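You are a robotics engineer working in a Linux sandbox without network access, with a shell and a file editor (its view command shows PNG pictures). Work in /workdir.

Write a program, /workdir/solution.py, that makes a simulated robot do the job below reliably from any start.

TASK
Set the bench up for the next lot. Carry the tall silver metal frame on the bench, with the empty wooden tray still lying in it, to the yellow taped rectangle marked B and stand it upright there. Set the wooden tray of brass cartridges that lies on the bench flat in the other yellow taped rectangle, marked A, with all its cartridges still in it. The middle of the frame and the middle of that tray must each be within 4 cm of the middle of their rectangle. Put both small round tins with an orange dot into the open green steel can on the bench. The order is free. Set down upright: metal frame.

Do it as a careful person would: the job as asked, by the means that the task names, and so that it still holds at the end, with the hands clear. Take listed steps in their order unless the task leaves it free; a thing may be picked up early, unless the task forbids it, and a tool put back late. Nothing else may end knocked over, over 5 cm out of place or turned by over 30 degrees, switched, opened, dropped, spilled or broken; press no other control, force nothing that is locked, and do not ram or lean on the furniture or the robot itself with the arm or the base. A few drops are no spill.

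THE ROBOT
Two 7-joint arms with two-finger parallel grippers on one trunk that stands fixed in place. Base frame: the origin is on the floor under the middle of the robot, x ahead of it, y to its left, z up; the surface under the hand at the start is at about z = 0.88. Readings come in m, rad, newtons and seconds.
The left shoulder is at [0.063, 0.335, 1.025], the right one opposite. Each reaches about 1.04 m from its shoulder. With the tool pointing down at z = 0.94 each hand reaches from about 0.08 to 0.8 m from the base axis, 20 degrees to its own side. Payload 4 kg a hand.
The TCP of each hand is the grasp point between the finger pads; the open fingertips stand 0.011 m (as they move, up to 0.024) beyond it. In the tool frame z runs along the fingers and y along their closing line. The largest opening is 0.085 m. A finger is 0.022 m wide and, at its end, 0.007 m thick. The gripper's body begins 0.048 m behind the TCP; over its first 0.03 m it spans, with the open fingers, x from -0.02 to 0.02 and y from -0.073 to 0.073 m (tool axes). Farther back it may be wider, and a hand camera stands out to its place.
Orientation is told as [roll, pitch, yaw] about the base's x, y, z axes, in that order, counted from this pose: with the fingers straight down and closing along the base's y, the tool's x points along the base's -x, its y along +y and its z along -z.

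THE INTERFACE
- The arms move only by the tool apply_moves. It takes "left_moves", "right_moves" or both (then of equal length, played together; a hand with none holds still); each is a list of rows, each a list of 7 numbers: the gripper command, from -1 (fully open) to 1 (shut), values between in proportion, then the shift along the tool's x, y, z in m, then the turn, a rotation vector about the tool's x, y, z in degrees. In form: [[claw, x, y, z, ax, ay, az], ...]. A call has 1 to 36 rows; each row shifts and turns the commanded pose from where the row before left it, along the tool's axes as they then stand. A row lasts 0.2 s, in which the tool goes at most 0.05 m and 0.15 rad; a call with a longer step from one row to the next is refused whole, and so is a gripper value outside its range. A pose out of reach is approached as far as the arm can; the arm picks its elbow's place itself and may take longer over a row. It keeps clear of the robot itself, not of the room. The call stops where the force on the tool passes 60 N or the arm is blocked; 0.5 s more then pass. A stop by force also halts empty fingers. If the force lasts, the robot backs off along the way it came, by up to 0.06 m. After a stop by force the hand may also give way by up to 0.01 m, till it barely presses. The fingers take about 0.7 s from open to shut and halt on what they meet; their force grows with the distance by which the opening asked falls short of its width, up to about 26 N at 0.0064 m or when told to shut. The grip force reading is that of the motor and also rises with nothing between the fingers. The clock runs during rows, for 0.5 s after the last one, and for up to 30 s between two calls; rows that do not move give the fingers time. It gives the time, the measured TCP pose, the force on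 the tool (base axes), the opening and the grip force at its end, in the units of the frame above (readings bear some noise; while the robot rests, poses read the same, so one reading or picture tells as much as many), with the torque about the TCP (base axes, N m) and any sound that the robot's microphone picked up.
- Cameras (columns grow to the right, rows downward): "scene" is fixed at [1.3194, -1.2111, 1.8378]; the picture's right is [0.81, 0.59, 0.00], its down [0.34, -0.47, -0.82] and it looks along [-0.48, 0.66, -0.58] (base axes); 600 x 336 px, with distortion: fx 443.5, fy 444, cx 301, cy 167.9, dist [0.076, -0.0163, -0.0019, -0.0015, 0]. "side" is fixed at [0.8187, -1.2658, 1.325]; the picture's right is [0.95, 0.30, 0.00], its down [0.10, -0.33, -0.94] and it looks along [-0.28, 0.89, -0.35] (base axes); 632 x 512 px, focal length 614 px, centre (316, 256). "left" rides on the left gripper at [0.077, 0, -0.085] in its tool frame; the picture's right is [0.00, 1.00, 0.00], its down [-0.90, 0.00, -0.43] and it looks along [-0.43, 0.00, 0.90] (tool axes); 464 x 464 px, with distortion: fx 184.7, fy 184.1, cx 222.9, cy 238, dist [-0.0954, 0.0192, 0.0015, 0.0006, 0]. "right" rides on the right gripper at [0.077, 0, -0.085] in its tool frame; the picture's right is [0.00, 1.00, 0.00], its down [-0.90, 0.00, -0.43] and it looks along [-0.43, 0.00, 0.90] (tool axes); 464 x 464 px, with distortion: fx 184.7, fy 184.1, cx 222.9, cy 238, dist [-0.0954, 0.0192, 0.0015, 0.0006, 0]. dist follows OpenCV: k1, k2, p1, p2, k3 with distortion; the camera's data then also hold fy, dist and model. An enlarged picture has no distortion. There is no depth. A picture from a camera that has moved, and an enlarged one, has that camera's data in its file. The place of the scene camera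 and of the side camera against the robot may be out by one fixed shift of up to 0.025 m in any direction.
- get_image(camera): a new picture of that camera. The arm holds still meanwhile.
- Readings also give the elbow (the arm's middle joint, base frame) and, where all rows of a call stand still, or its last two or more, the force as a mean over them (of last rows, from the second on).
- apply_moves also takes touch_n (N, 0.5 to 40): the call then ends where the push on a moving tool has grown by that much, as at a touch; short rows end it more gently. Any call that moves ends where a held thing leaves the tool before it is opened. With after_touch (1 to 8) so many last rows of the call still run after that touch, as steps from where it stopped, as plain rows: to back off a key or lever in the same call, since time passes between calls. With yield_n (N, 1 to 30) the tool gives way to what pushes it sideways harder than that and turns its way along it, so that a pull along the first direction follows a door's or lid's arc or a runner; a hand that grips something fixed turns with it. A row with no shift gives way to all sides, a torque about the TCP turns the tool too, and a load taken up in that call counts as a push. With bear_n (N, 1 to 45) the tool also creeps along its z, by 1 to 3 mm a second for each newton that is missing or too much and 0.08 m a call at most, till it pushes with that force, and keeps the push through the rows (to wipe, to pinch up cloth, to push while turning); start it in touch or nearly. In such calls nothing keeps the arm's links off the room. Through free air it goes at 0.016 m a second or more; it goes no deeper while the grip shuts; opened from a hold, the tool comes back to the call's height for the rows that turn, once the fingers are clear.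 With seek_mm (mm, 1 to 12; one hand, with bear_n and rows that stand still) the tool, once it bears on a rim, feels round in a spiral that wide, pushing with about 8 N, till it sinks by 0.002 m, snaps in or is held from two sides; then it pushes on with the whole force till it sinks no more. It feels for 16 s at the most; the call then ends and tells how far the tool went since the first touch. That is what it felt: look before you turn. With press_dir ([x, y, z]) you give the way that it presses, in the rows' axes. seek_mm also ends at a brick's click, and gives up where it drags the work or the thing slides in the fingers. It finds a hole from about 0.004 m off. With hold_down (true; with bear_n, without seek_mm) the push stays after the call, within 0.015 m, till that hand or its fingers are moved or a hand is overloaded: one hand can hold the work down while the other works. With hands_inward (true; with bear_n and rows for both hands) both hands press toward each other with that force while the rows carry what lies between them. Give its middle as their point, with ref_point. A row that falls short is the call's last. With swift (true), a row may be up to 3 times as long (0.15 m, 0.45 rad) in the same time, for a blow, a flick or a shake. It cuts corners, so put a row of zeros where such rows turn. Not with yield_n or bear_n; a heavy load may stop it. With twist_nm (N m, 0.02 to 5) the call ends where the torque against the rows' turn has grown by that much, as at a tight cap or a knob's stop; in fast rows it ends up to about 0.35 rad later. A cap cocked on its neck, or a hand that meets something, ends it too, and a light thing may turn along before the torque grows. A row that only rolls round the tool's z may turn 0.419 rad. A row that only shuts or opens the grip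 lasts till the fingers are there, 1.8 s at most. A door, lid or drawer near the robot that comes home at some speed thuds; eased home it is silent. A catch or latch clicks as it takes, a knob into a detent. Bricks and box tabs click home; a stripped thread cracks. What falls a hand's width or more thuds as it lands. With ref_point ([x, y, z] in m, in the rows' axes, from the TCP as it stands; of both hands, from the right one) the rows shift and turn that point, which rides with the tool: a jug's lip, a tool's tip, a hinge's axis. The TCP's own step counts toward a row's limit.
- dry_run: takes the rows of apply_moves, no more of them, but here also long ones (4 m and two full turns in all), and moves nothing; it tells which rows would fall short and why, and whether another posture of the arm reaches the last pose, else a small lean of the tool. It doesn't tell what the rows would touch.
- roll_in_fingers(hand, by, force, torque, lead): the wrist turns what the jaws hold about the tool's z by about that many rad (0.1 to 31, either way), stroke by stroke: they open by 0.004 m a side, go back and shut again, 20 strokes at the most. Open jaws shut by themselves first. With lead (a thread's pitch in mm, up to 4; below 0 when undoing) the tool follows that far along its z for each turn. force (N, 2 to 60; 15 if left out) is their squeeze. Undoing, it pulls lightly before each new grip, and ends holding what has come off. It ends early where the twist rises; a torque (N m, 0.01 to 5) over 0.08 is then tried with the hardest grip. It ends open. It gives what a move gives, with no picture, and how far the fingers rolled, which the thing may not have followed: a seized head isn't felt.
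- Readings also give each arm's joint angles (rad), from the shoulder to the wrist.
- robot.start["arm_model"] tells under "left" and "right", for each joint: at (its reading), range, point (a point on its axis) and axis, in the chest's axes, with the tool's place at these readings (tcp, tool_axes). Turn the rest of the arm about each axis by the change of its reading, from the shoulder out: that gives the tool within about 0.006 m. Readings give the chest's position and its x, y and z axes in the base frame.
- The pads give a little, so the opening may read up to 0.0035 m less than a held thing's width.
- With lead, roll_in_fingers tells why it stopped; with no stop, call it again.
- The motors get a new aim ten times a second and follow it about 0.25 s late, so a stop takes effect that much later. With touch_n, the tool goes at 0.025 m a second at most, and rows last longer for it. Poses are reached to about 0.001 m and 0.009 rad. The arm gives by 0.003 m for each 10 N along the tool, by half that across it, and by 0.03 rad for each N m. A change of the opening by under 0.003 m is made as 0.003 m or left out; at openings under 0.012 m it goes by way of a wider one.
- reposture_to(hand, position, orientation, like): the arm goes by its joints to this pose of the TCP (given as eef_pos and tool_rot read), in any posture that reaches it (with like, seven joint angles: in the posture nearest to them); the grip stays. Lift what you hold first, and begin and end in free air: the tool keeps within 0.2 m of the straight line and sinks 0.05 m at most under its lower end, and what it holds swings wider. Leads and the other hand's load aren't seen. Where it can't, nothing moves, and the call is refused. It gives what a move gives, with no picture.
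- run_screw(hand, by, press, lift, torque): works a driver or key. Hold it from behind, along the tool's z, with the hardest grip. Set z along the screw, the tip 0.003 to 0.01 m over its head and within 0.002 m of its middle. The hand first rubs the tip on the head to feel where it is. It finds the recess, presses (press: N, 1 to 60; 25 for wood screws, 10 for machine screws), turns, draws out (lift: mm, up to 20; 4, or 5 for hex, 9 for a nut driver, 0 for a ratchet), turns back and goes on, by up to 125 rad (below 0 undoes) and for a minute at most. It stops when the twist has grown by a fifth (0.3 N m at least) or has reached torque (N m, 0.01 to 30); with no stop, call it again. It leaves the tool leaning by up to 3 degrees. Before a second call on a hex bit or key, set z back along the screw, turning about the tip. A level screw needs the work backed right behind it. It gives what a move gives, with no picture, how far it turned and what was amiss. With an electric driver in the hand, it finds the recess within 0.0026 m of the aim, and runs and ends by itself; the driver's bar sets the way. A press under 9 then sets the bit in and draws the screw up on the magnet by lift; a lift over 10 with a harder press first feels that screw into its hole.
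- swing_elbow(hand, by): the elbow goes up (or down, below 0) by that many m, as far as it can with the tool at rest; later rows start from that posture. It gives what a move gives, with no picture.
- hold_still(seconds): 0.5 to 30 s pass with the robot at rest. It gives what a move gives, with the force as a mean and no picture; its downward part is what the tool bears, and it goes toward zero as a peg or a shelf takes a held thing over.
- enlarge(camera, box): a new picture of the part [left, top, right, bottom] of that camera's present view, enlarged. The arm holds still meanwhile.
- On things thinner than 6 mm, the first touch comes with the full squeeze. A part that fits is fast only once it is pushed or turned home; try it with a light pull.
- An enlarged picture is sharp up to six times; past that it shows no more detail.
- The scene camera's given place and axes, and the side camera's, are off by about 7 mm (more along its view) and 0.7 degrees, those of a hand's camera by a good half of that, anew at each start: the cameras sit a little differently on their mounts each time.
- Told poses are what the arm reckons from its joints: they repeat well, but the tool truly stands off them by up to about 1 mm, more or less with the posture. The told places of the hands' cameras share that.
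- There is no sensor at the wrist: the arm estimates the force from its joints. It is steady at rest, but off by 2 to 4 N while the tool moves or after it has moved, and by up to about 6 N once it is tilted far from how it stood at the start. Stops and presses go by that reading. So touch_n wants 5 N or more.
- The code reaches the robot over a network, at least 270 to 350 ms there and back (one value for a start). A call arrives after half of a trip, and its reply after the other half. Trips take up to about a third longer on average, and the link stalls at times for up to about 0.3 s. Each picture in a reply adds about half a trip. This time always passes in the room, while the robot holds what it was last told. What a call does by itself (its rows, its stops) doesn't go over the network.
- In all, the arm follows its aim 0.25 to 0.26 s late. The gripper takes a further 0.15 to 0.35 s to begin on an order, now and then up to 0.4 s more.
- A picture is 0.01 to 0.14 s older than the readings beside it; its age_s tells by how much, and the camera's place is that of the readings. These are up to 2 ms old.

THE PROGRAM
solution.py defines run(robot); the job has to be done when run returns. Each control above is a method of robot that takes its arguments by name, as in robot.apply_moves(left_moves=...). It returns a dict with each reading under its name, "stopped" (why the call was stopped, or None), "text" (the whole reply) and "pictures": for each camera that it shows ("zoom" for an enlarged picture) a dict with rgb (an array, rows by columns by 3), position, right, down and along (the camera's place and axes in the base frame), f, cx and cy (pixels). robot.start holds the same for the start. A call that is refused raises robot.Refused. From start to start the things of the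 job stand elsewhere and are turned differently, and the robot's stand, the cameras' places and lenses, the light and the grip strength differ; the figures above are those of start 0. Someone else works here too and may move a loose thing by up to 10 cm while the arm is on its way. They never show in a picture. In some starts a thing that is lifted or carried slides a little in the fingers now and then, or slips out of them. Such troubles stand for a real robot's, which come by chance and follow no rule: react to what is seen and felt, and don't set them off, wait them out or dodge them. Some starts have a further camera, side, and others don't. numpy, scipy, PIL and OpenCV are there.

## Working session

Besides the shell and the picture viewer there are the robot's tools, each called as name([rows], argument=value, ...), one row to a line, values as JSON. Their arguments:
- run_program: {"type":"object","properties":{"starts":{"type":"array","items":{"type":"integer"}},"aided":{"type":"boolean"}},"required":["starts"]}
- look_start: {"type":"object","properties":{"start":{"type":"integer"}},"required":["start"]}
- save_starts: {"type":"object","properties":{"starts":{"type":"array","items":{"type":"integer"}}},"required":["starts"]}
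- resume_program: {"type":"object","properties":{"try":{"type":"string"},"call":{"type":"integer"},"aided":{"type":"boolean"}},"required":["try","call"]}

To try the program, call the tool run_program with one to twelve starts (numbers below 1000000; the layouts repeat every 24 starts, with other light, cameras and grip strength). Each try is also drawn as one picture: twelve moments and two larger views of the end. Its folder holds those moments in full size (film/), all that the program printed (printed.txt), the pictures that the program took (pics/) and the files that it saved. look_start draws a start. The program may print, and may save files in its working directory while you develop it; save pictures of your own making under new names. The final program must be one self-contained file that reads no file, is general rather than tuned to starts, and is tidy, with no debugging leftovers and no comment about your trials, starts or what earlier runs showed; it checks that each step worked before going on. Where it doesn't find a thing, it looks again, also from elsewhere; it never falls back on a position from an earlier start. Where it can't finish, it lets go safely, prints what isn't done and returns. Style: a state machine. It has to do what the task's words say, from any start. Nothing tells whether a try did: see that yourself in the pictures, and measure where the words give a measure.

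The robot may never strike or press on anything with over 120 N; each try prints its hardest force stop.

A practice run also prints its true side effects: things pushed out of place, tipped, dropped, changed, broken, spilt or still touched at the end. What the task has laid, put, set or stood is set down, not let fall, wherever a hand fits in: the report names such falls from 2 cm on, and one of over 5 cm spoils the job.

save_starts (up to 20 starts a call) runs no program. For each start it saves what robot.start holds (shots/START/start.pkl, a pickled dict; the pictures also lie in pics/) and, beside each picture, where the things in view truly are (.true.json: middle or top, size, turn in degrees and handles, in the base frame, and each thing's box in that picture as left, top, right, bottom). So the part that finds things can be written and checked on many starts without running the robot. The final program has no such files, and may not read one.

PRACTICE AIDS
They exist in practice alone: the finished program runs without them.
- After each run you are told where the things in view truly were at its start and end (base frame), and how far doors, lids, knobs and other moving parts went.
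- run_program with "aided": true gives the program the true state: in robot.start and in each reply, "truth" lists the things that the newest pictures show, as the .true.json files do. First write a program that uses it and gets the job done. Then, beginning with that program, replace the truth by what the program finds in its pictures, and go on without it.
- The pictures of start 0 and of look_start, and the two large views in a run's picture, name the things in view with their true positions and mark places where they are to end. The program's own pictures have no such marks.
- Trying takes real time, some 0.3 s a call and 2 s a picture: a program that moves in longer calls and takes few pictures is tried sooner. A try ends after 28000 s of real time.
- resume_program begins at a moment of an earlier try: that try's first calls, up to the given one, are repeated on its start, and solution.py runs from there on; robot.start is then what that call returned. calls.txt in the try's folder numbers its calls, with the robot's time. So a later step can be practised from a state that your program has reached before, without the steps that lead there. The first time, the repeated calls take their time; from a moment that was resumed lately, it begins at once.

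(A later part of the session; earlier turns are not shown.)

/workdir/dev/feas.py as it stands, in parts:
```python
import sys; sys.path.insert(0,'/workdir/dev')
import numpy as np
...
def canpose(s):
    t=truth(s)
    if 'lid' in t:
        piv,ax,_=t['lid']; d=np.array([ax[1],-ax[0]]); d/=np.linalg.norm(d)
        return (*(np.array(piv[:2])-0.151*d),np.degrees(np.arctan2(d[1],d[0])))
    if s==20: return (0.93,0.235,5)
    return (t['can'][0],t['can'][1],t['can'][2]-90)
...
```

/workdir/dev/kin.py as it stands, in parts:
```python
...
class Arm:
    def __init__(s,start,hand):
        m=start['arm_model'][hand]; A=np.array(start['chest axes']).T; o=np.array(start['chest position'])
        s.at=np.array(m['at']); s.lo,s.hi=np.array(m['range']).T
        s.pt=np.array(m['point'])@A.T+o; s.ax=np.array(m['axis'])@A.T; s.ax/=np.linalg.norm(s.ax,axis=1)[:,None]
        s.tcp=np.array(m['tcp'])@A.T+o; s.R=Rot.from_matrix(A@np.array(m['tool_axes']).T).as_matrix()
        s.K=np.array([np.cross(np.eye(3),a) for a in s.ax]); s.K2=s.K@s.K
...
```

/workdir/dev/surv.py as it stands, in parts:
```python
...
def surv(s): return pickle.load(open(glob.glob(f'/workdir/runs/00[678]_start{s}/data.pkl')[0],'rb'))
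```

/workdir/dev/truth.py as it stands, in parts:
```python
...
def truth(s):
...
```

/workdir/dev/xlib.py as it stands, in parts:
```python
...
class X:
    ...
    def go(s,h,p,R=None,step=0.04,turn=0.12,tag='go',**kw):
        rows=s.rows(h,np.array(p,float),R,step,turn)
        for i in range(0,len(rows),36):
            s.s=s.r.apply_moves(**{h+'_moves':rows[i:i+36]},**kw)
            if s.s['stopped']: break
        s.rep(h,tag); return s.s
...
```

View /workdir/v/a.png

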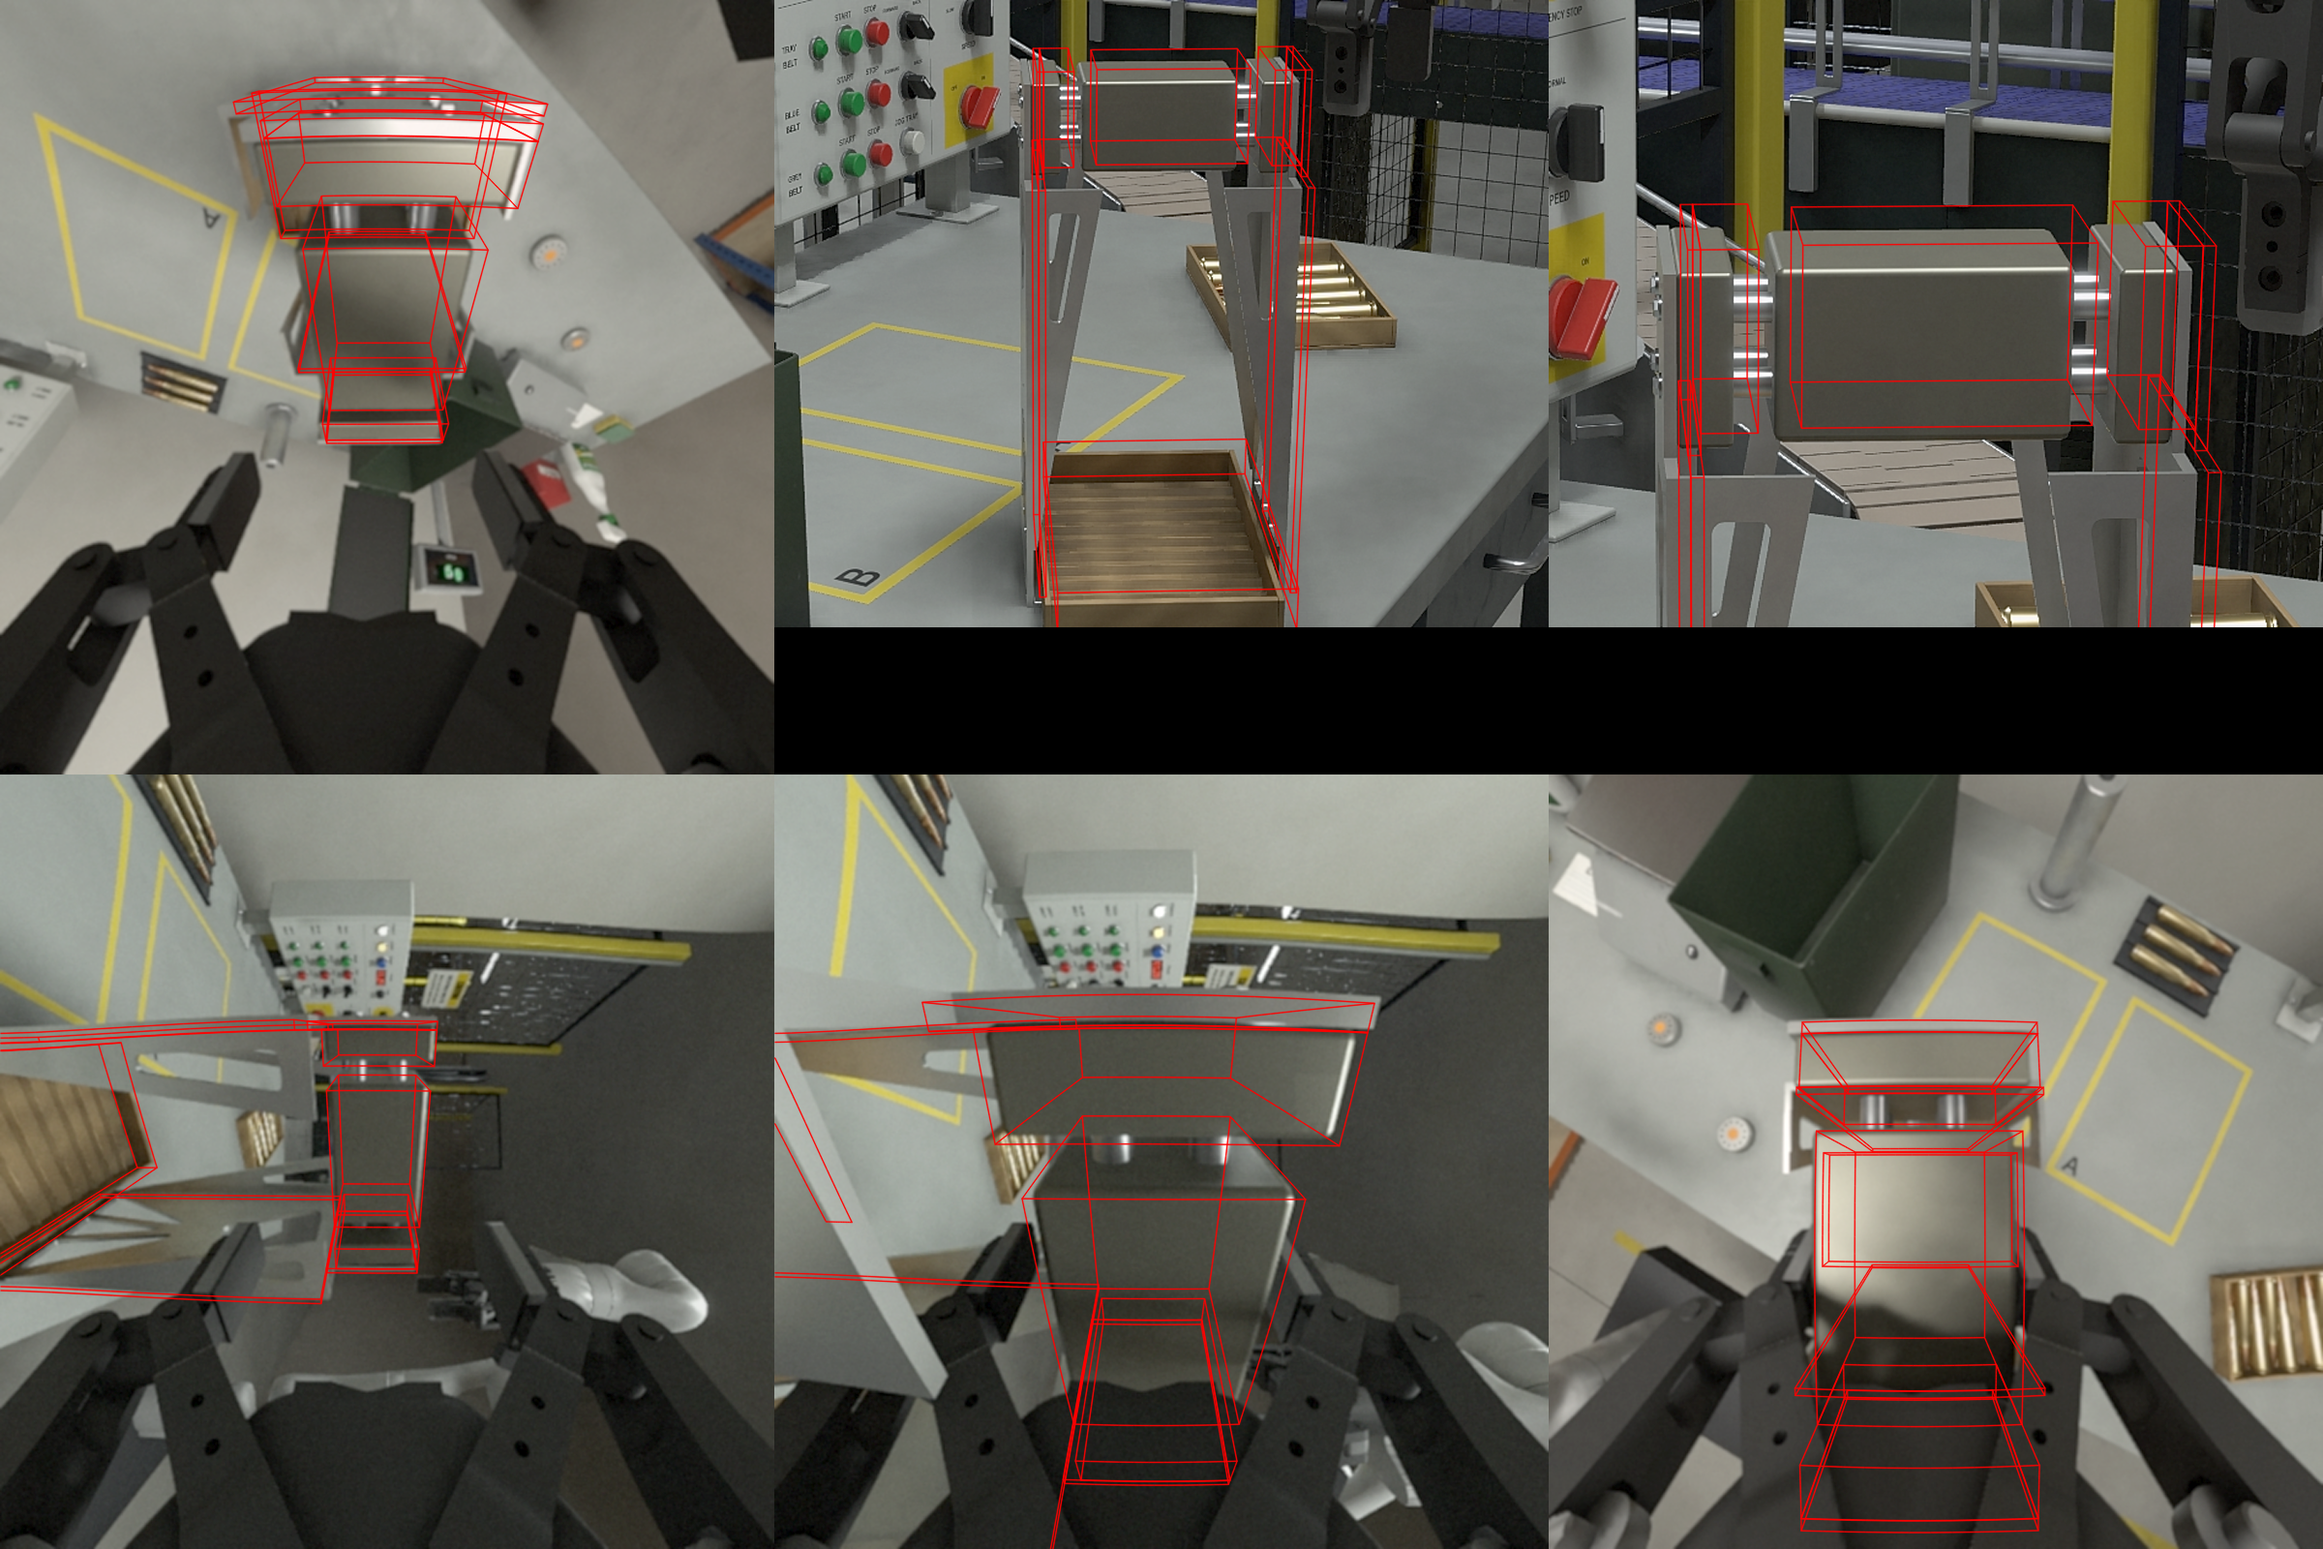

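```bash
mkdir -p /workdir/src; cd /workdir/src; cat > 10_base.py <<'E'
"""Set the bench up for the next lot.

A state machine surveys the bench with the hand cameras, chooses a piece of work that is still open,
does it and surveys again, until the pictures show that everything is in place.
Lengths are in metres and angles in radians; a place on the bench is (x, y, yaw).
"""
from collections import namedtuple
from itertools import product

import cv2
import numpy as np
from scipy.spatial.transform import Rotation

BENCH = 0.88                # height of the bench top; the models below count their heights from it
OPEN = 0.085                # largest opening of a gripper
TIN_RADIUS, TIN_HEIGHT = 0.026, 0.014
TRAY_HALF = np.array([0.073, 0.125, 0.0135])
TRAY_WALL = 0.004
SLOT_PITCH = 0.0215
BLOCK_HEIGHT = 0.301        # middle of the block that joins the frame's side plates at the top
CAN_HALF_LENGTH, CAN_HALF_WIDTH, CAN_RIM, CAN_FLOOR = 0.145, 0.075, 0.181, 0.003
SPOT_HALF = np.array([0.145, 0.1])


class Setback(Exception):
    """A step did not work out."""


# --------------------------------------------------------------------------------------------- poses

def pose(position=(0, 0, 0), rotation=np.eye(3)):
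    """4 x 4 matrices from positions and rotation matrices; leading axes broadcast."""
    position, rotation = np.asarray(position, float), np.asarray(rotation, float)
    result = np.zeros(np.broadcast_shapes(position.shape[:-1], rotation.shape[:-2]) + (4, 4))
    result[..., :3, :3], result[..., :3, 3], result[..., 3, 3] = rotation, position, 1
    return result


def rotation_of(vector):
    vector = np.asarray(vector, float)
    return Rotation.from_rotvec(vector.reshape(-1, 3)).as_matrix().reshape(vector.shape + (3,))


def vector_of(rotation):
    return Rotation.from_matrix(rotation.reshape(-1, 3, 3)).as_rotvec().reshape(rotation.shape[:-1])


def turn(axis, angle):
    return pose(rotation=rotation_of(np.multiply.outer(angle, np.eye(3)["xyz".index(axis)])))


def on_bench(place, lift=0.0):
    x, y, yaw = np.moveaxis(np.asarray(place, float), -1, 0)
    return pose(np.stack(np.broadcast_arrays(x, y, BENCH + lift), -1)) @ turn("z", yaw)


def tool_pose(position, along, camera_side):
    """The fingers point along `along`; the camera lies toward `camera_side`."""
    z = unit(along)
    x = unit(camera_side - z * np.dot(camera_side, z))
    return pose(position, np.stack([x, np.cross(z, x), z], 1))


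def drawn_back(tool, distance):
    """Tool poses that lie these distances back along the fingers."""
    return tool @ pose(np.multiply.outer(distance, [0, 0, -1]))


def apply(matrix, points):
    return np.asarray(points, float) @ np.swapaxes(matrix[..., :3, :3], -1, -2) + matrix[..., None, :3, 3]


def unit(vector):
    return np.asarray(vector, float) / np.linalg.norm(vector, axis=-1, keepdims=True)


def heading(azimuth, elevation=0.0):
    return np.array([np.cos(azimuth) * np.cos(elevation), np.sin(azimuth) * np.cos(elevation), np.sin(elevation)])


def wrap(angle, period=2 * np.pi):
    return (angle + period / 2) % period - period / 2


def apart(place, other):
    return float(np.hypot(place[0] - other[0], place[1] - other[1]))


def polyline(corners, steps):
    """Points along straight legs, `steps` to a leg, with both ends."""
    legs = [np.linspace(a, b, steps, endpoint=False) for a, b in zip(corners[:-1], corners[1:])]
    return np.concatenate(legs + [np.array(corners[-1:], float)])


# -------------------------------------------------------------------------------------------- models

Box = namedtuple("Box", "pose half radius", defaults=[0.0])


def span(x, y, z, within=np.eye(4)):
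    """The box between these pairs of bounds."""
    bounds = np.sort(np.array([x, y, z], float))
    return Box(within @ pose(bounds.mean(1)), (bounds[:, 1] - bounds[:, 0]) / 2)


def capsule(a, b, radius):
    a, b = np.asarray(a, float), np.asarray(b, float)
    return Box(tool_pose((a + b) / 2, b - a, [0.6, 0.7, 0.01]), np.array([0, 0, np.linalg.norm(b - a) / 2]), radius)


def placed(boxes, place):
    return [box._replace(pose=on_bench(place) @ box.pose) for box in boxes]


def distances(points, boxes):
    """Signed distance of each point from each box, along a new last axis."""
    inverse = np.linalg.inv([box.pose for box in boxes]).astype(np.float32)
    half = np.array([box.half for box in boxes], np.float32)
    flat = points.reshape(-1, 3).astype(np.float32)
    x, y, z = (np.abs(flat @ inverse[:, k, :3].T + inverse[:, k, 3]) - half[:, k] for k in range(3))
    outside = np.sqrt(np.maximum(x, 0) ** 2 + np.maximum(y, 0) ** 2 + np.maximum(z, 0) ** 2)
    inside = np.minimum(np.maximum(np.maximum(x, y), z), 0)
    radii = np.array([box.radius for box in boxes], np.float32)
    return (outside + inside - radii).reshape(points.shape[:-1] + (len(boxes),))


SIDES = (-1, 1)
TIN = [Box(pose([0, 0, 0.007]), np.array([0.015, 0.015, 0.0]), 0.009)]
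TRAY = [Box(pose([0, 0, TRAY_HALF[2]]), TRAY_HALF)]
FRAME_BLOCK = span((-0.046, 0.046), (-0.032, 0.032), (0.273, 0.329))
FRAME_ENDS = [span((0.06 * s, 0.078 * s), (-0.038, 0.038), (0.273, 0.329)) for s in SIDES]
FRAME_TRAY = Box(pose([0, 0, 0.0175]), TRAY_HALF)
FRAME = [FRAME_BLOCK, FRAME_TRAY, *FRAME_ENDS,
         *(span((0.078 * s, 0.082 * s), (-0.04, 0.04), (0.265, 0.33)) for s in SIDES),
         *(span((0.04 * s, 0.082 * s), (-0.066, 0.066), (0, 0.265)) for s in SIDES)]

# The can's x points to its hinge. In the lid's axes, x runs to its free end and z toward the can.
LID_AXES = pose([0.151, 0, CAN_RIM]) @ turn("y", np.radians(-77))
CAN_BODY = span((-0.147, 0.147), (-0.077, 0.077), (0, CAN_RIM))
CAN_LID = span((0, 0.305), (-0.081, 0.081), (-0.008, 0.018), LID_AXES)
CAN_LID_FITTINGS = [span((0.295, 0.322), (-0.028, 0.028), (-0.005, 0.085), LID_AXES),
                    span((0.08, 0.22), (-0.012, 0.012), (-0.032, 0), LID_AXES)]
CAN = [CAN_BODY, CAN_LID, *CAN_LID_FITTINGS]
CAN_WALLS = [*(span((-0.2, 0.2), (CAN_HALF_WIDTH * s, 0.15 * s), (-0.1, CAN_RIM)) for s in SIDES),
             *(span((CAN_HALF_LENGTH * s, 0.2 * s), (-0.15, 0.15), (-0.1, CAN_RIM)) for s in SIDES)]

# The fittings that stand round the work area, counted from the middle of the left-hand rectangle.
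BENCH_AREA = ((-0.45, 0.33), (-0.83, 0.9))
BENCH_TOP = span(*BENCH_AREA, (-0.3, -0.015))
FITTINGS = [span((-0.16, 0.2), (0.33, 0.59), (0, 0.065)),           # foot of the scale
            span((-0.085, 0.2), (0.33, 0.59), (0, 0.092)),          # its platform
            span((0.19, 0.33), (0.35, 0.6), (0, 0.4)),              # its display
            span((-0.08, 0.33), (0.68, 0.95), (0, 0.3)),            # bottle and bin
            span((0.21, 0.29), (0.01, 0.09), (0, 0.15)),            # gauge
            span((0.22, 0.5), (-0.9, -0.36), (0, 0.55)),            # control panel
            span((0.4, 0.6), (-1.5, 1.5), (0, 1.5)),                # back wall
            span((-1.0, 0.6), (-1.3, -1.05), (-0.5, 1.5))]          # fence
TRUNK = [capsule((0, 0, 0.7), (0, 0, 2.0), 0.035),
         Box(pose([0.03, 0, 0.65]), np.array([0.13, 0.45, 0.1])),
         *(capsule((0.063, 0.335 * s, 0.7), (0.063, 0.335 * s, 1.0), 0.05) for s in SIDES)]


def fingertip_reach(width):
    """How far the fingertips stand beyond the TCP."""
    return 0.0235 - 0.0125 * (width / OPEN) ** 2.2


def hand_spheres(width):
    """Spheres (x, y, z, radius) in tool axes that fill the gripper, its camera and the wrist."""
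    tip, half = fingertip_reach(width), width / 2
    spheres = [(0.06, 0, -0.15, 0.02), (0.085, 0, -0.103, 0.021), (0.055, 0, -0.118, 0.012),
               (-0.04, 0, -0.096, 0.02), (-0.04, 0, -0.112, 0.02)]
    spheres += [(0, 0, z, 0.039) for z in np.arange(-0.11, -0.27, -0.025)]
    for side in SIDES:
        spheres += [(0, side * (half + 0.012), tip - 0.042, 0.015),
                    (0.06, side * 0.03, -0.15, 0.019), (0, side * 0.022, -0.078, 0.024)]
        for edge in SIDES:
            spheres += [(edge * 0.005, side * (half + 0.005), tip - 0.006, 0.007),
                        (edge * 0.005, side * (half + 0.006), tip - 0.02, 0.008)]
            link = np.linspace((half + 0.02, tip - 0.052), (0.057, -0.066 - 0.34 * width), 3)
            spheres += [(edge * 0.007, side * y, z, 0.013) for y, z in link]
    return np.array(spheres)


def tin_spheres(tin_in_tool):
    rim = [0.02 * heading(angle) for angle in np.arange(8) * np.pi / 4]
    return np.column_stack([apply(tin_in_tool, rim), np.full(8, 0.007)])


def outline_points(boxes):
    """Corners, edge middles and face middles of boxes."""
    grid = np.array(list(product((-1, 0, 1), repeat=3)))
    return np.concatenate([apply(box.pose, grid * box.half) for box in boxes])
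E
cat > 20_arm.py <<'E'


# ---------------------------------------------------------------------------------------- kinematics

class Arm:
    """Kinematics of one arm. Postures are rows of seven joint angles, handled in batches."""

    LIMIT_MARGIN = 0.08

    def __init__(self, start, name):
        model = start["arm_model"][name]
        chest = pose(start["chest position"], np.transpose(start["chest axes"]))
        self.rest = np.array(model["at"])
        self.low, self.high = np.transpose(model["range"]) + [[self.LIMIT_MARGIN], [-self.LIMIT_MARGIN]]
        self.low[3] = max(self.low[3], 0.3)             # a nearly straight elbow follows poorly
        self.points = apply(chest, [*model["point"], model["tcp"]])
        self.axes = unit(model["axis"] @ chest[:3, :3].T)
        self.tool_axes = rotation_of(vector_of(chest[:3, :3] @ np.transpose(model["tool_axes"])))
        self.cross = np.array([np.cross(np.eye(3), axis) for axis in self.axes])

    def chain(self, postures):
        """Joint points (the TCP last), joint axes and tool poses."""
        angles = (np.reshape(postures, (-1, 7)) - self.rest)[..., None, None]
        turns = np.eye(3) + np.sin(angles) * self.cross + (1 - np.cos(angles)) * (self.cross @ self.cross)
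        points, axes, total = [np.tile(self.points[0], (len(angles), 1))], [], np.eye(3)
        for joint in range(7):
            total = total @ turns[:, joint]
            axes.append(total @ self.axes[joint])
            points.append(points[-1] + total @ (self.points[joint + 1] - self.points[joint]))
        return np.stack(points, 1), np.stack(axes, 1), pose(points[-1], total @ self.tool_axes)

    def tool(self, postures):
        return self.chain(postures)[2].reshape(np.shape(postures)[:-1] + (4, 4))

    def jacobian(self, postures):
        points, axes, tools = self.chain(postures)
        columns = np.concatenate([np.cross(axes, points[:, 7:] - points[:, :7]), 0.3 * axes], 2)
        return np.swapaxes(columns, 1, 2), tools

    def step(self, postures, targets, damping=1e-6):
        """The least joint motion toward the target poses, and how far off the tool was before it."""
        jacobian, tools = self.jacobian(postures)
        swing = vector_of(targets[..., :3, :3] @ np.swapaxes(tools[:, :3, :3], 1, 2))
        error = np.concatenate([targets[..., :3, 3] - tools[:, :3, 3], 0.3 * swing], 1)
        transposed = np.swapaxes(jacobian, 1, 2)
        change = (transposed @ np.linalg.solve(jacobian @ transposed + damping * np.eye(6), error[..., None]))[..., 0]
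        change *= np.minimum(1, 0.6 / (np.abs(change).max(1, keepdims=True) + 1e-9))
        return postures + change, np.linalg.norm(error, axis=1)

    def solve(self, targets, tries, near):
        """Postures for the target poses, `tries` for each, and which of them reach their pose."""
        spread = np.array([1.0, 0.9, 1.9, 0.8, 2.9, 1.8, 2.9])
        postures = [0, 0.5, 0, 1.3, 0, 0, 0] + spread * np.random.default_rng(0).uniform(-1, 1, (len(targets), tries, 7))
        postures[:, 0] = near
        postures, targets = postures.reshape(-1, 7), np.repeat(targets, tries, 0)
        for damping in [1e-3] * 14 + [1e-5] * 6:
            postures, error = self.step(postures, targets, damping)
            postures[:, ::2] = wrap(postures[:, ::2])
            postures[:, 1::2] = np.clip(postures[:, 1::2], self.low[1::2], self.high[1::2])
        return postures, (error < 1e-3) & (np.abs(postures[:, 0]) < 2.0) & (self.slack(postures) >= 0)

    def track(self, postures, paths):
        """The postures that the arm takes along tool paths, and which paths it can follow to their end."""
        course, follows = [], np.ones(len(postures), bool)
        for targets in np.swapaxes(paths, 0, 1):
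            before = postures
            for _ in range(3):
                postures, error = self.step(postures, targets)
            follows &= (error < 2e-3) & (self.slack(postures) >= 0) & (np.abs(postures - before).max(1) < 0.5)
            course.append(postures)
        return np.stack(course, 1), follows

    def slack(self, postures):
        """How far the joints are from their nearest limit."""
        return np.minimum(postures - self.low, self.high - postures).min(-1)

    def spheres(self, postures, hand):
        """Middles and radii of spheres that fill the arm, followed by those of `hand`."""
        points, axes, tools = self.chain(postures)
        shoulder, elbow, wrist = points[:, 1], points[:, 3], points[:, 5]
        links = [(shoulder + t * (elbow - shoulder), 0.052) for t in np.linspace(0.4, 1, 5)]
        links += [(elbow + t * (wrist - elbow), max(0.038, 0.05 - 0.02 * t)) for t in np.linspace(0.1, 0.9, 9)]
        links += [(elbow + side * 0.028 * axes[:, 3], 0.056) for side in SIDES]
        links += [(wrist + side * 0.02 * axes[:, 5], 0.042) for side in SIDES]
        middles = np.concatenate([np.stack([middle for middle, _ in links], 1), apply(tools, hand[:, :3])], 1)
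        return middles, np.concatenate([[radius for _, radius in links], hand[:, 3]])

    def clearance(self, postures, hand, obstacles):
        middles, radii = self.spheres(postures, hand)
        return (distances(middles, obstacles).min(2) - radii).min(1).reshape(np.shape(postures)[:-1])

    def as_obstacles(self, posture):
        points, _, (tool,) = self.chain(posture)
        shoulder, elbow, wrist = points[0, 1::2][:3]
        return [capsule(shoulder, elbow, 0.085), capsule(elbow, wrist, 0.08),
                capsule(wrist, apply(tool, [[0.01, 0, -0.05]])[0], 0.11)]

    def route(self, start, goal, hand, obstacles, allowed=None):
        """Postures to pass through, joined by straight joint moves that keep clear of the obstacles."""
        ends = np.array([start, goal])
        room_at_ends = self.clearance(ends, hand, obstacles) - 0.002

        def free(a, b):
            leg = np.linspace(a, b, 2 + int(np.abs(b - a).max() / 0.025))
            wanted = (room_at_ends + 0.04 * np.linalg.norm(leg[:, None] - ends, axis=2)).min(1)
            if allowed and not allowed(self.tool(leg)[:, :3, 3]).all():
                return False
            return (self.clearance(leg, hand, obstacles) >= np.minimum(wanted, 0.035)).all()

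        def branch(tree, target, reach):
            way = min(tree, key=lambda known: np.linalg.norm(known[-1] - target))
            offset = target - way[-1]
            tip = way[-1] + offset * min(1, reach / (np.linalg.norm(offset) + 1e-9))
            return way + [tip] if free(way[-1], tip) else None

        def straightened(way):
            way, kept, at = polyline(way, 3), [way[0]], 0
            while at < len(way) - 1:
                at = next((k for k in range(len(way) - 1, at + 1, -1) if free(way[at], way[k])), at + 1)
                kept.append(way[at])
            return kept

        if free(start, goal):
            return [start, goal]
        random, trees = np.random.default_rng(0), ([[start]], [[goal]])
        for attempt in range(3000):
            side = attempt % 2
            sample = start + random.random() * (goal - start) + random.normal(0, 0.7, 7)
            grown = branch(trees[side], np.clip(sample, self.low, self.high), random.uniform(0.2, 1.0))
            if grown:
                trees[side].append(grown)
                met = branch(trees[1 - side], grown[-1], np.inf)
                if met:
                    way = met + grown[-2::-1] if side else grown + met[-2::-1]
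                    return straightened(straightened(way)[::-1])[::-1]
        return None


def minimise(residuals, guesses, steps):
    """Levenberg-Marquardt on a batch of guesses; returns them with their costs, the best first."""
    guesses = np.array(guesses, float)
    count, size = guesses.shape
    damping = np.full(count, 10.0)
    for _ in range(steps):
        probes = guesses[:, None] + np.vstack([np.zeros(size), 2e-4 * np.eye(size)])
        values = residuals(probes.reshape(-1, size)).reshape(count, size + 1, -1)
        slopes = (values[:, 1:] - values[:, :1]) / 2e-4
        normal = slopes @ np.swapaxes(slopes, 1, 2) + damping[:, None, None] * np.eye(size)
        trials = guesses - np.linalg.solve(normal, slopes @ values[:, 0, :, None])[..., 0]
        costs, trial_costs = (values[:, 0] ** 2).sum(1), (residuals(trials) ** 2).sum(1)
        better = trial_costs < costs
        guesses[better], costs[better] = trials[better], trial_costs[better]
        damping = np.clip(damping * np.where(better, 0.4, 4), 1e-3, 1e7)
    order = np.argsort(costs)
    return guesses[order], costs[order]
E
cat > 30_plan.py <<'E'


# ------------------------------------------------------------------------------------------ planning

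class CanEntry:
    """The way of a hand down into the can, with the most room to the walls and the lid."""

    HEIGHTS = BENCH + np.array([0.235, 0.155, 0.085])       # of the tin at the corners of the way
    RELEASE_WIDTH = 0.061

    def __init__(self, arm, can, tin_in_tool, obstacles, tins_inside):
        self.arm, self.can, self.tin_in_tool = arm, can, tin_in_tool
        self.hand = np.vstack([hand_spheres(self.RELEASE_WIDTH), tin_spheres(tin_in_tool)])
        self.walls = placed(CAN_WALLS, can)
        self.around = placed([CAN_LID, *CAN_LID_FITTINGS], can) + obstacles
        self.floor = placed([span((-0.3, 0.3), (-0.3, 0.3), (-0.2, CAN_FLOOR))], can)
        self.floor += [Box(on_bench(tin), np.array([0.012, 0.012, 0]), 0.018) for tin in tins_inside]

    def tin_at(self, postures):
        return (self.arm.tool(postures) @ self.tin_in_tool)[..., :3, 3]

    def gaps(self, postures):
        """The distances of every sphere from the walls, from what stands around and from the floor."""
        middles, radii = self.arm.spheres(postures, self.hand)
        return [(distances(middles, boxes).min(2) - radii).reshape(postures.shape[:-1] + (-1,))
                for boxes in (self.walls, self.around, self.floor)]

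    def strain(self, postures):
        """Residuals that grow as anything comes close or a joint nears its limit."""
        walls, around, floor = self.gaps(postures)
        nearness = -np.concatenate([walls / 0.005, around / 0.008, (floor - 0.001) / 0.0015], -1)
        beyond = np.maximum(self.arm.low - postures, postures - self.arm.high) + 0.1
        terms = [np.exp(np.minimum(nearness, 0)) + np.maximum(nearness, 0), 10 * np.maximum(beyond, 0)]
        return np.concatenate(terms, -1).reshape(len(postures), -1)

    def drop(self, postures):
        """How far the tin's middle sinks when it is let go."""
        return self.tin_at(postures)[..., 2] - (BENCH + CAN_FLOOR + TIN_HEIGHT / 2)

    def end_residuals(self, postures):
        inside = apply(np.linalg.inv(on_bench(self.can)), self.tin_at(postures))
        drop = self.drop(postures)
        return np.column_stack([self.strain(postures), 20 * drop, 80 * np.maximum(drop - 0.014, 0),
                                500 * np.maximum(drop - 0.034, 0),
                                200 * np.maximum(np.abs(inside[:, :2]) - [0.12, 0.05], 0)])

    def way_residuals(self, ways):
        corners = ways.reshape(len(ways), 4, 7)
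        legs = np.diff(corners, axis=1)
        between = corners[:, :-1, None] + np.array([0, 1 / 3, 2 / 3])[:, None] * legs[:, :, None]
        idle = np.linalg.svd(self.arm.jacobian(corners[:, :-1] + legs / 2)[0])[2][:, 6].reshape(legs.shape)
        swivel = idle * (idle * legs).sum(2, keepdims=True)         # rows of tool moves cannot swing the elbow
        return np.column_stack([self.end_residuals(corners[:, -1]), 0.6 * self.strain(between),
                                100 * (self.tin_at(corners[:, :-1])[..., 2] - self.HEIGHTS),
                                0.8 * legs.reshape(len(ways), -1), 30 * swivel.reshape(len(ways), -1)])

    def search(self, near):
        """The four corner postures of the best way, from above the rim to the floor."""
        end = on_bench(self.can)[:3, 3] + [-0.03, 0, 0.04]
        targets = [tool_pose(end, [0.4, lean, -1], heading(spin))
                   for lean in (-0.3, 0.3) for spin in np.radians([-135, -45, 45, 135])]
        guesses, _ = self.arm.solve(np.array(targets), 5, near)
        guesses[:, :3] = [(-0.4 * side, 1.2, -1.5 * side) for side in np.resize((1, 1, 0, -1, -1), len(guesses))]
        for _ in range(15):
            guesses = self.arm.step(guesses, np.repeat(targets, 5, 0), 1e-3)[0]
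        guesses[:, ::2] = wrap(guesses[:, ::2])
        ends, costs = minimise(self.end_residuals, guesses, 50)
        ends = ends[np.argsort(costs + 0.02 * np.abs(ends - near).sum(1))[:6]]
        corners = [ends]
        for height in self.HEIGHTS[::-1]:
            tools = self.arm.tool(corners[0])
            rise = (height - self.tin_at(corners[0])[:, 2]) / np.maximum(-tools[:, 2, 2], 0.5)
            targets, postures = drawn_back(tools, rise), corners[0]
            for _ in range(5):
                postures = self.arm.step(postures, targets, 1e-3)[0]
            corners.insert(0, postures)
        return self.refine(np.stack(corners, 1))

    def refine(self, ways):
        return minimise(self.way_residuals, np.reshape(ways, (-1, 28)), 45)[0][0].reshape(4, 7)

    def room(self, way):
        """The least room on a way, to the walls and to what stands around."""
        walls, around, _ = self.gaps(polyline(way, 8))
        return float(walls.min()), float(around.min())
E
cat > ../dev/build.py <<'E'
import glob,types,sys
def source(skip=()): return ''.join(open(f).read() for f in sorted(glob.glob('/workdir/src/*.py')) if not any(k in f for k in skip))
def module():
    m=types.ModuleType('sol'); open('/tmp/sol_dev.py','w').write(source()); exec(compile(source(),'/tmp/sol_dev.py','exec'),m.__dict__); return m
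E
cat > ../dev/t_can.py <<'E'
import sys,time; sys.path.insert(0,'/workdir/dev')
from build import module; from truth import *; from feas import canpose
m=module()
for s in map(int,sys.argv[1].split(',')):
    t=truth(s); arm=m.Arm(surv(s)['start'],'left'); c=canpose(s); can=np.array([c[0],c[1],np.radians(c[2])])
    fr=np.array([*t['frame'][:2],np.radians(t['frame'][2])])
    obs=m.placed(m.FITTINGS[1:3],(*t['B'][:2],0))+m.placed([m.span((-0.082,0.082),(-0.066,0.066),(0,0.33))],fr)
    inside=[]
    for k in range(2):
        t0=time.time(); e=m.CanEntry(arm,can,m.pose([0,0,0.015]),obs,inside); w=e.search(np.array([0,0.3,0,1.6,0,1.2,0]))
        T=arm.tool(w); tin=e.tin_at(w[-1]); inside.append((*tin[:2],0))
        loc=m.apply(np.linalg.inv(m.on_bench(can)),[tin])[0]
        tr,ok=arm.track(w[:1],arm.tool(m.polyline(w,6))[None])
        print(s,k,'room',np.round(e.room(w),4),'drop %.3f'%e.drop(w[-1]),'loc',loc[:2].round(3),'z',T[-1,:3,2].round(2),'x',T[-1,:3,0].round(2),'q0',w[0].round(2),'dev %.3f'%np.abs(tr[0,-1]-w[-1]).max(),ok[0],'%.0fs'%(time.time()-t0),flush=True)
E
cd ..; export OMP_NUM_THREADS=1 OPENBLAS_NUM_THREADS=1; (python3 dev/t_can.py 1,7,10,0 > v/f1.txt 2>&1 & python3 dev/t_can.py 16,19,20,12 > v/f2.txt 2>&1; wait); cat v/f1.txt v/f2.txt
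```

```text
1 0 room [0.0091 0.0284] drop 0.010 loc [-0.062 -0.02 ] z [ 0.06 -0.25 -0.97] x [ 0.75 -0.62  0.21] q0 [-0.11  0.76 -0.15  0.59 -0.15  1.38  0.82] dev 0.000 True 2s
1 1 room [0.0094 0.0313] drop 0.013 loc [-0.004 -0.019] z [ 0.3  -0.23 -0.92] x [ 0.69 -0.61  0.38] q0 [-0.42  0.9  -1.21  0.8   0.86  1.15  0.43] dev 0.000 True 3s
7 0 room [0.0037 0.0064] drop 0.017 loc [0.064 0.036] z [ 0.03 -0.39 -0.92] x [ 0.67 -0.68  0.31] q0 [-0.5   1.12 -1.83  0.68  1.07  1.53  0.5 ] dev 0.000 True 3s
7 1 room [0.0038 0.0051] drop 0.019 loc [0.016 0.036] z [ 0.16 -0.39 -0.91] x [ 0.62 -0.67  0.4 ] q0 [-0.51  1.12 -1.83  0.7  -2.07 -1.5  -2.63] dev 0.000 True 3s
10 0 room [0.0027 0.004 ] drop 0.019 loc [0.064 0.038] z [ 0.07 -0.41 -0.91] x [ 0.67 -0.66  0.34] q0 [-0.34  1.11 -1.73  0.49  1.07  1.49  0.54] dev 0.000 True 3s
10 1 room [0.0026 0.0046] drop 0.025 loc [0.068 0.035] z [ 0.06 -0.4  -0.91] x [ 0.69 -0.65  0.33] q0 [-0.35  1.09 -1.65  0.49  0.99  1.47  0.55] dev 0.000 True 3s
0 0 room [0.0093 0.0791] drop 0.011 loc [-0.05  -0.019] z [ 0.23 -0.23 -0.95] x [ 0.76 -0.57  0.32] q0 [ 0.1   0.88  0.04  0.4  -0.25  1.32  0.64] dev 0.000 True 3s
0 1 room [0.0092 0.0774] drop 0.014 loc [ 0.009 -0.018] z [ 0.44 -0.19 -0.88] x [ 0.69 -0.56  0.46] q0 [-0.06  0.94 -0.76  0.49  0.61  1.1   0.42] dev 0.000 True 3s
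16 0 room [0.0098 0.0232] drop 0.010 loc [0.022 0.02 ] z [ 0.04 -0.25 -0.97] x [-0.69 -0.71  0.15] q0 [-0.4   1.   -1.56  0.68  0.98  1.48  1.78] dev 0.000 True 3s
16 1 room [0.0095 0.0198] drop 0.013 loc [0.083 0.021] z [-0.12 -0.28 -0.95] x [ 0.84 -0.53  0.05] q0 [-0.3   0.92 -1.21  0.46  0.73  1.77  0.36] dev 0.001 True 3s
19 0 room [-0.0003  0.0005] drop 0.031 loc [ 0.054 -0.043] z [ 0.2   0.45 -0.87] x [0.57 0.67 0.48] q0 [ 0.55  1.07  1.69  0.4   2.1  -1.55  2.47] dev 0.000 True 3s
19 1 room [-0.0003  0.0005] drop 0.031 loc [ 0.055 -0.043] z [ 0.2   0.45 -0.87] x [0.57 0.67 0.48] q0 [ 0.52  1.1   1.74  0.4   2.1  -1.51  2.47] dev 0.000 True 3s
20 0 room [0.0079 0.0543] drop 0.015 loc [ 0.004 -0.017] z [ 0.53 -0.18 -0.83] x [ 0.64 -0.57  0.52] q0 [ 0.35  0.9   1.08  0.64  1.98 -1.23 -2.19] dev 0.000 True 3s
20 1 room [0.0074 0.0477] drop 0.019 loc [ 0.056 -0.012] z [ 0.68 -0.08 -0.73] x [-0.65 -0.55 -0.53] q0 [ 0.12  1.02  0.5   0.4  -0.89  0.91  2.55] dev 0.000 True 3s
12 0 room [0.009  0.0295] drop 0.011 loc [-0.056 -0.019] z [ 0.15 -0.24 -0.96] x [ 0.74 -0.62  0.27] q0 [-0.07  0.86 -0.02  0.4  -0.25  1.4   0.85] dev 0.000 True 3s
12 1 room [0.0086 0.0281] drop 0.013 loc [-0.008  0.017] z [ 0.38  0.22 -0.9 ] x [0.66 0.62 0.43] q0 [ 0.02  0.79 -0.66  0.62  0.84  1.52 -1.17] dev 0.000 True 3s
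```

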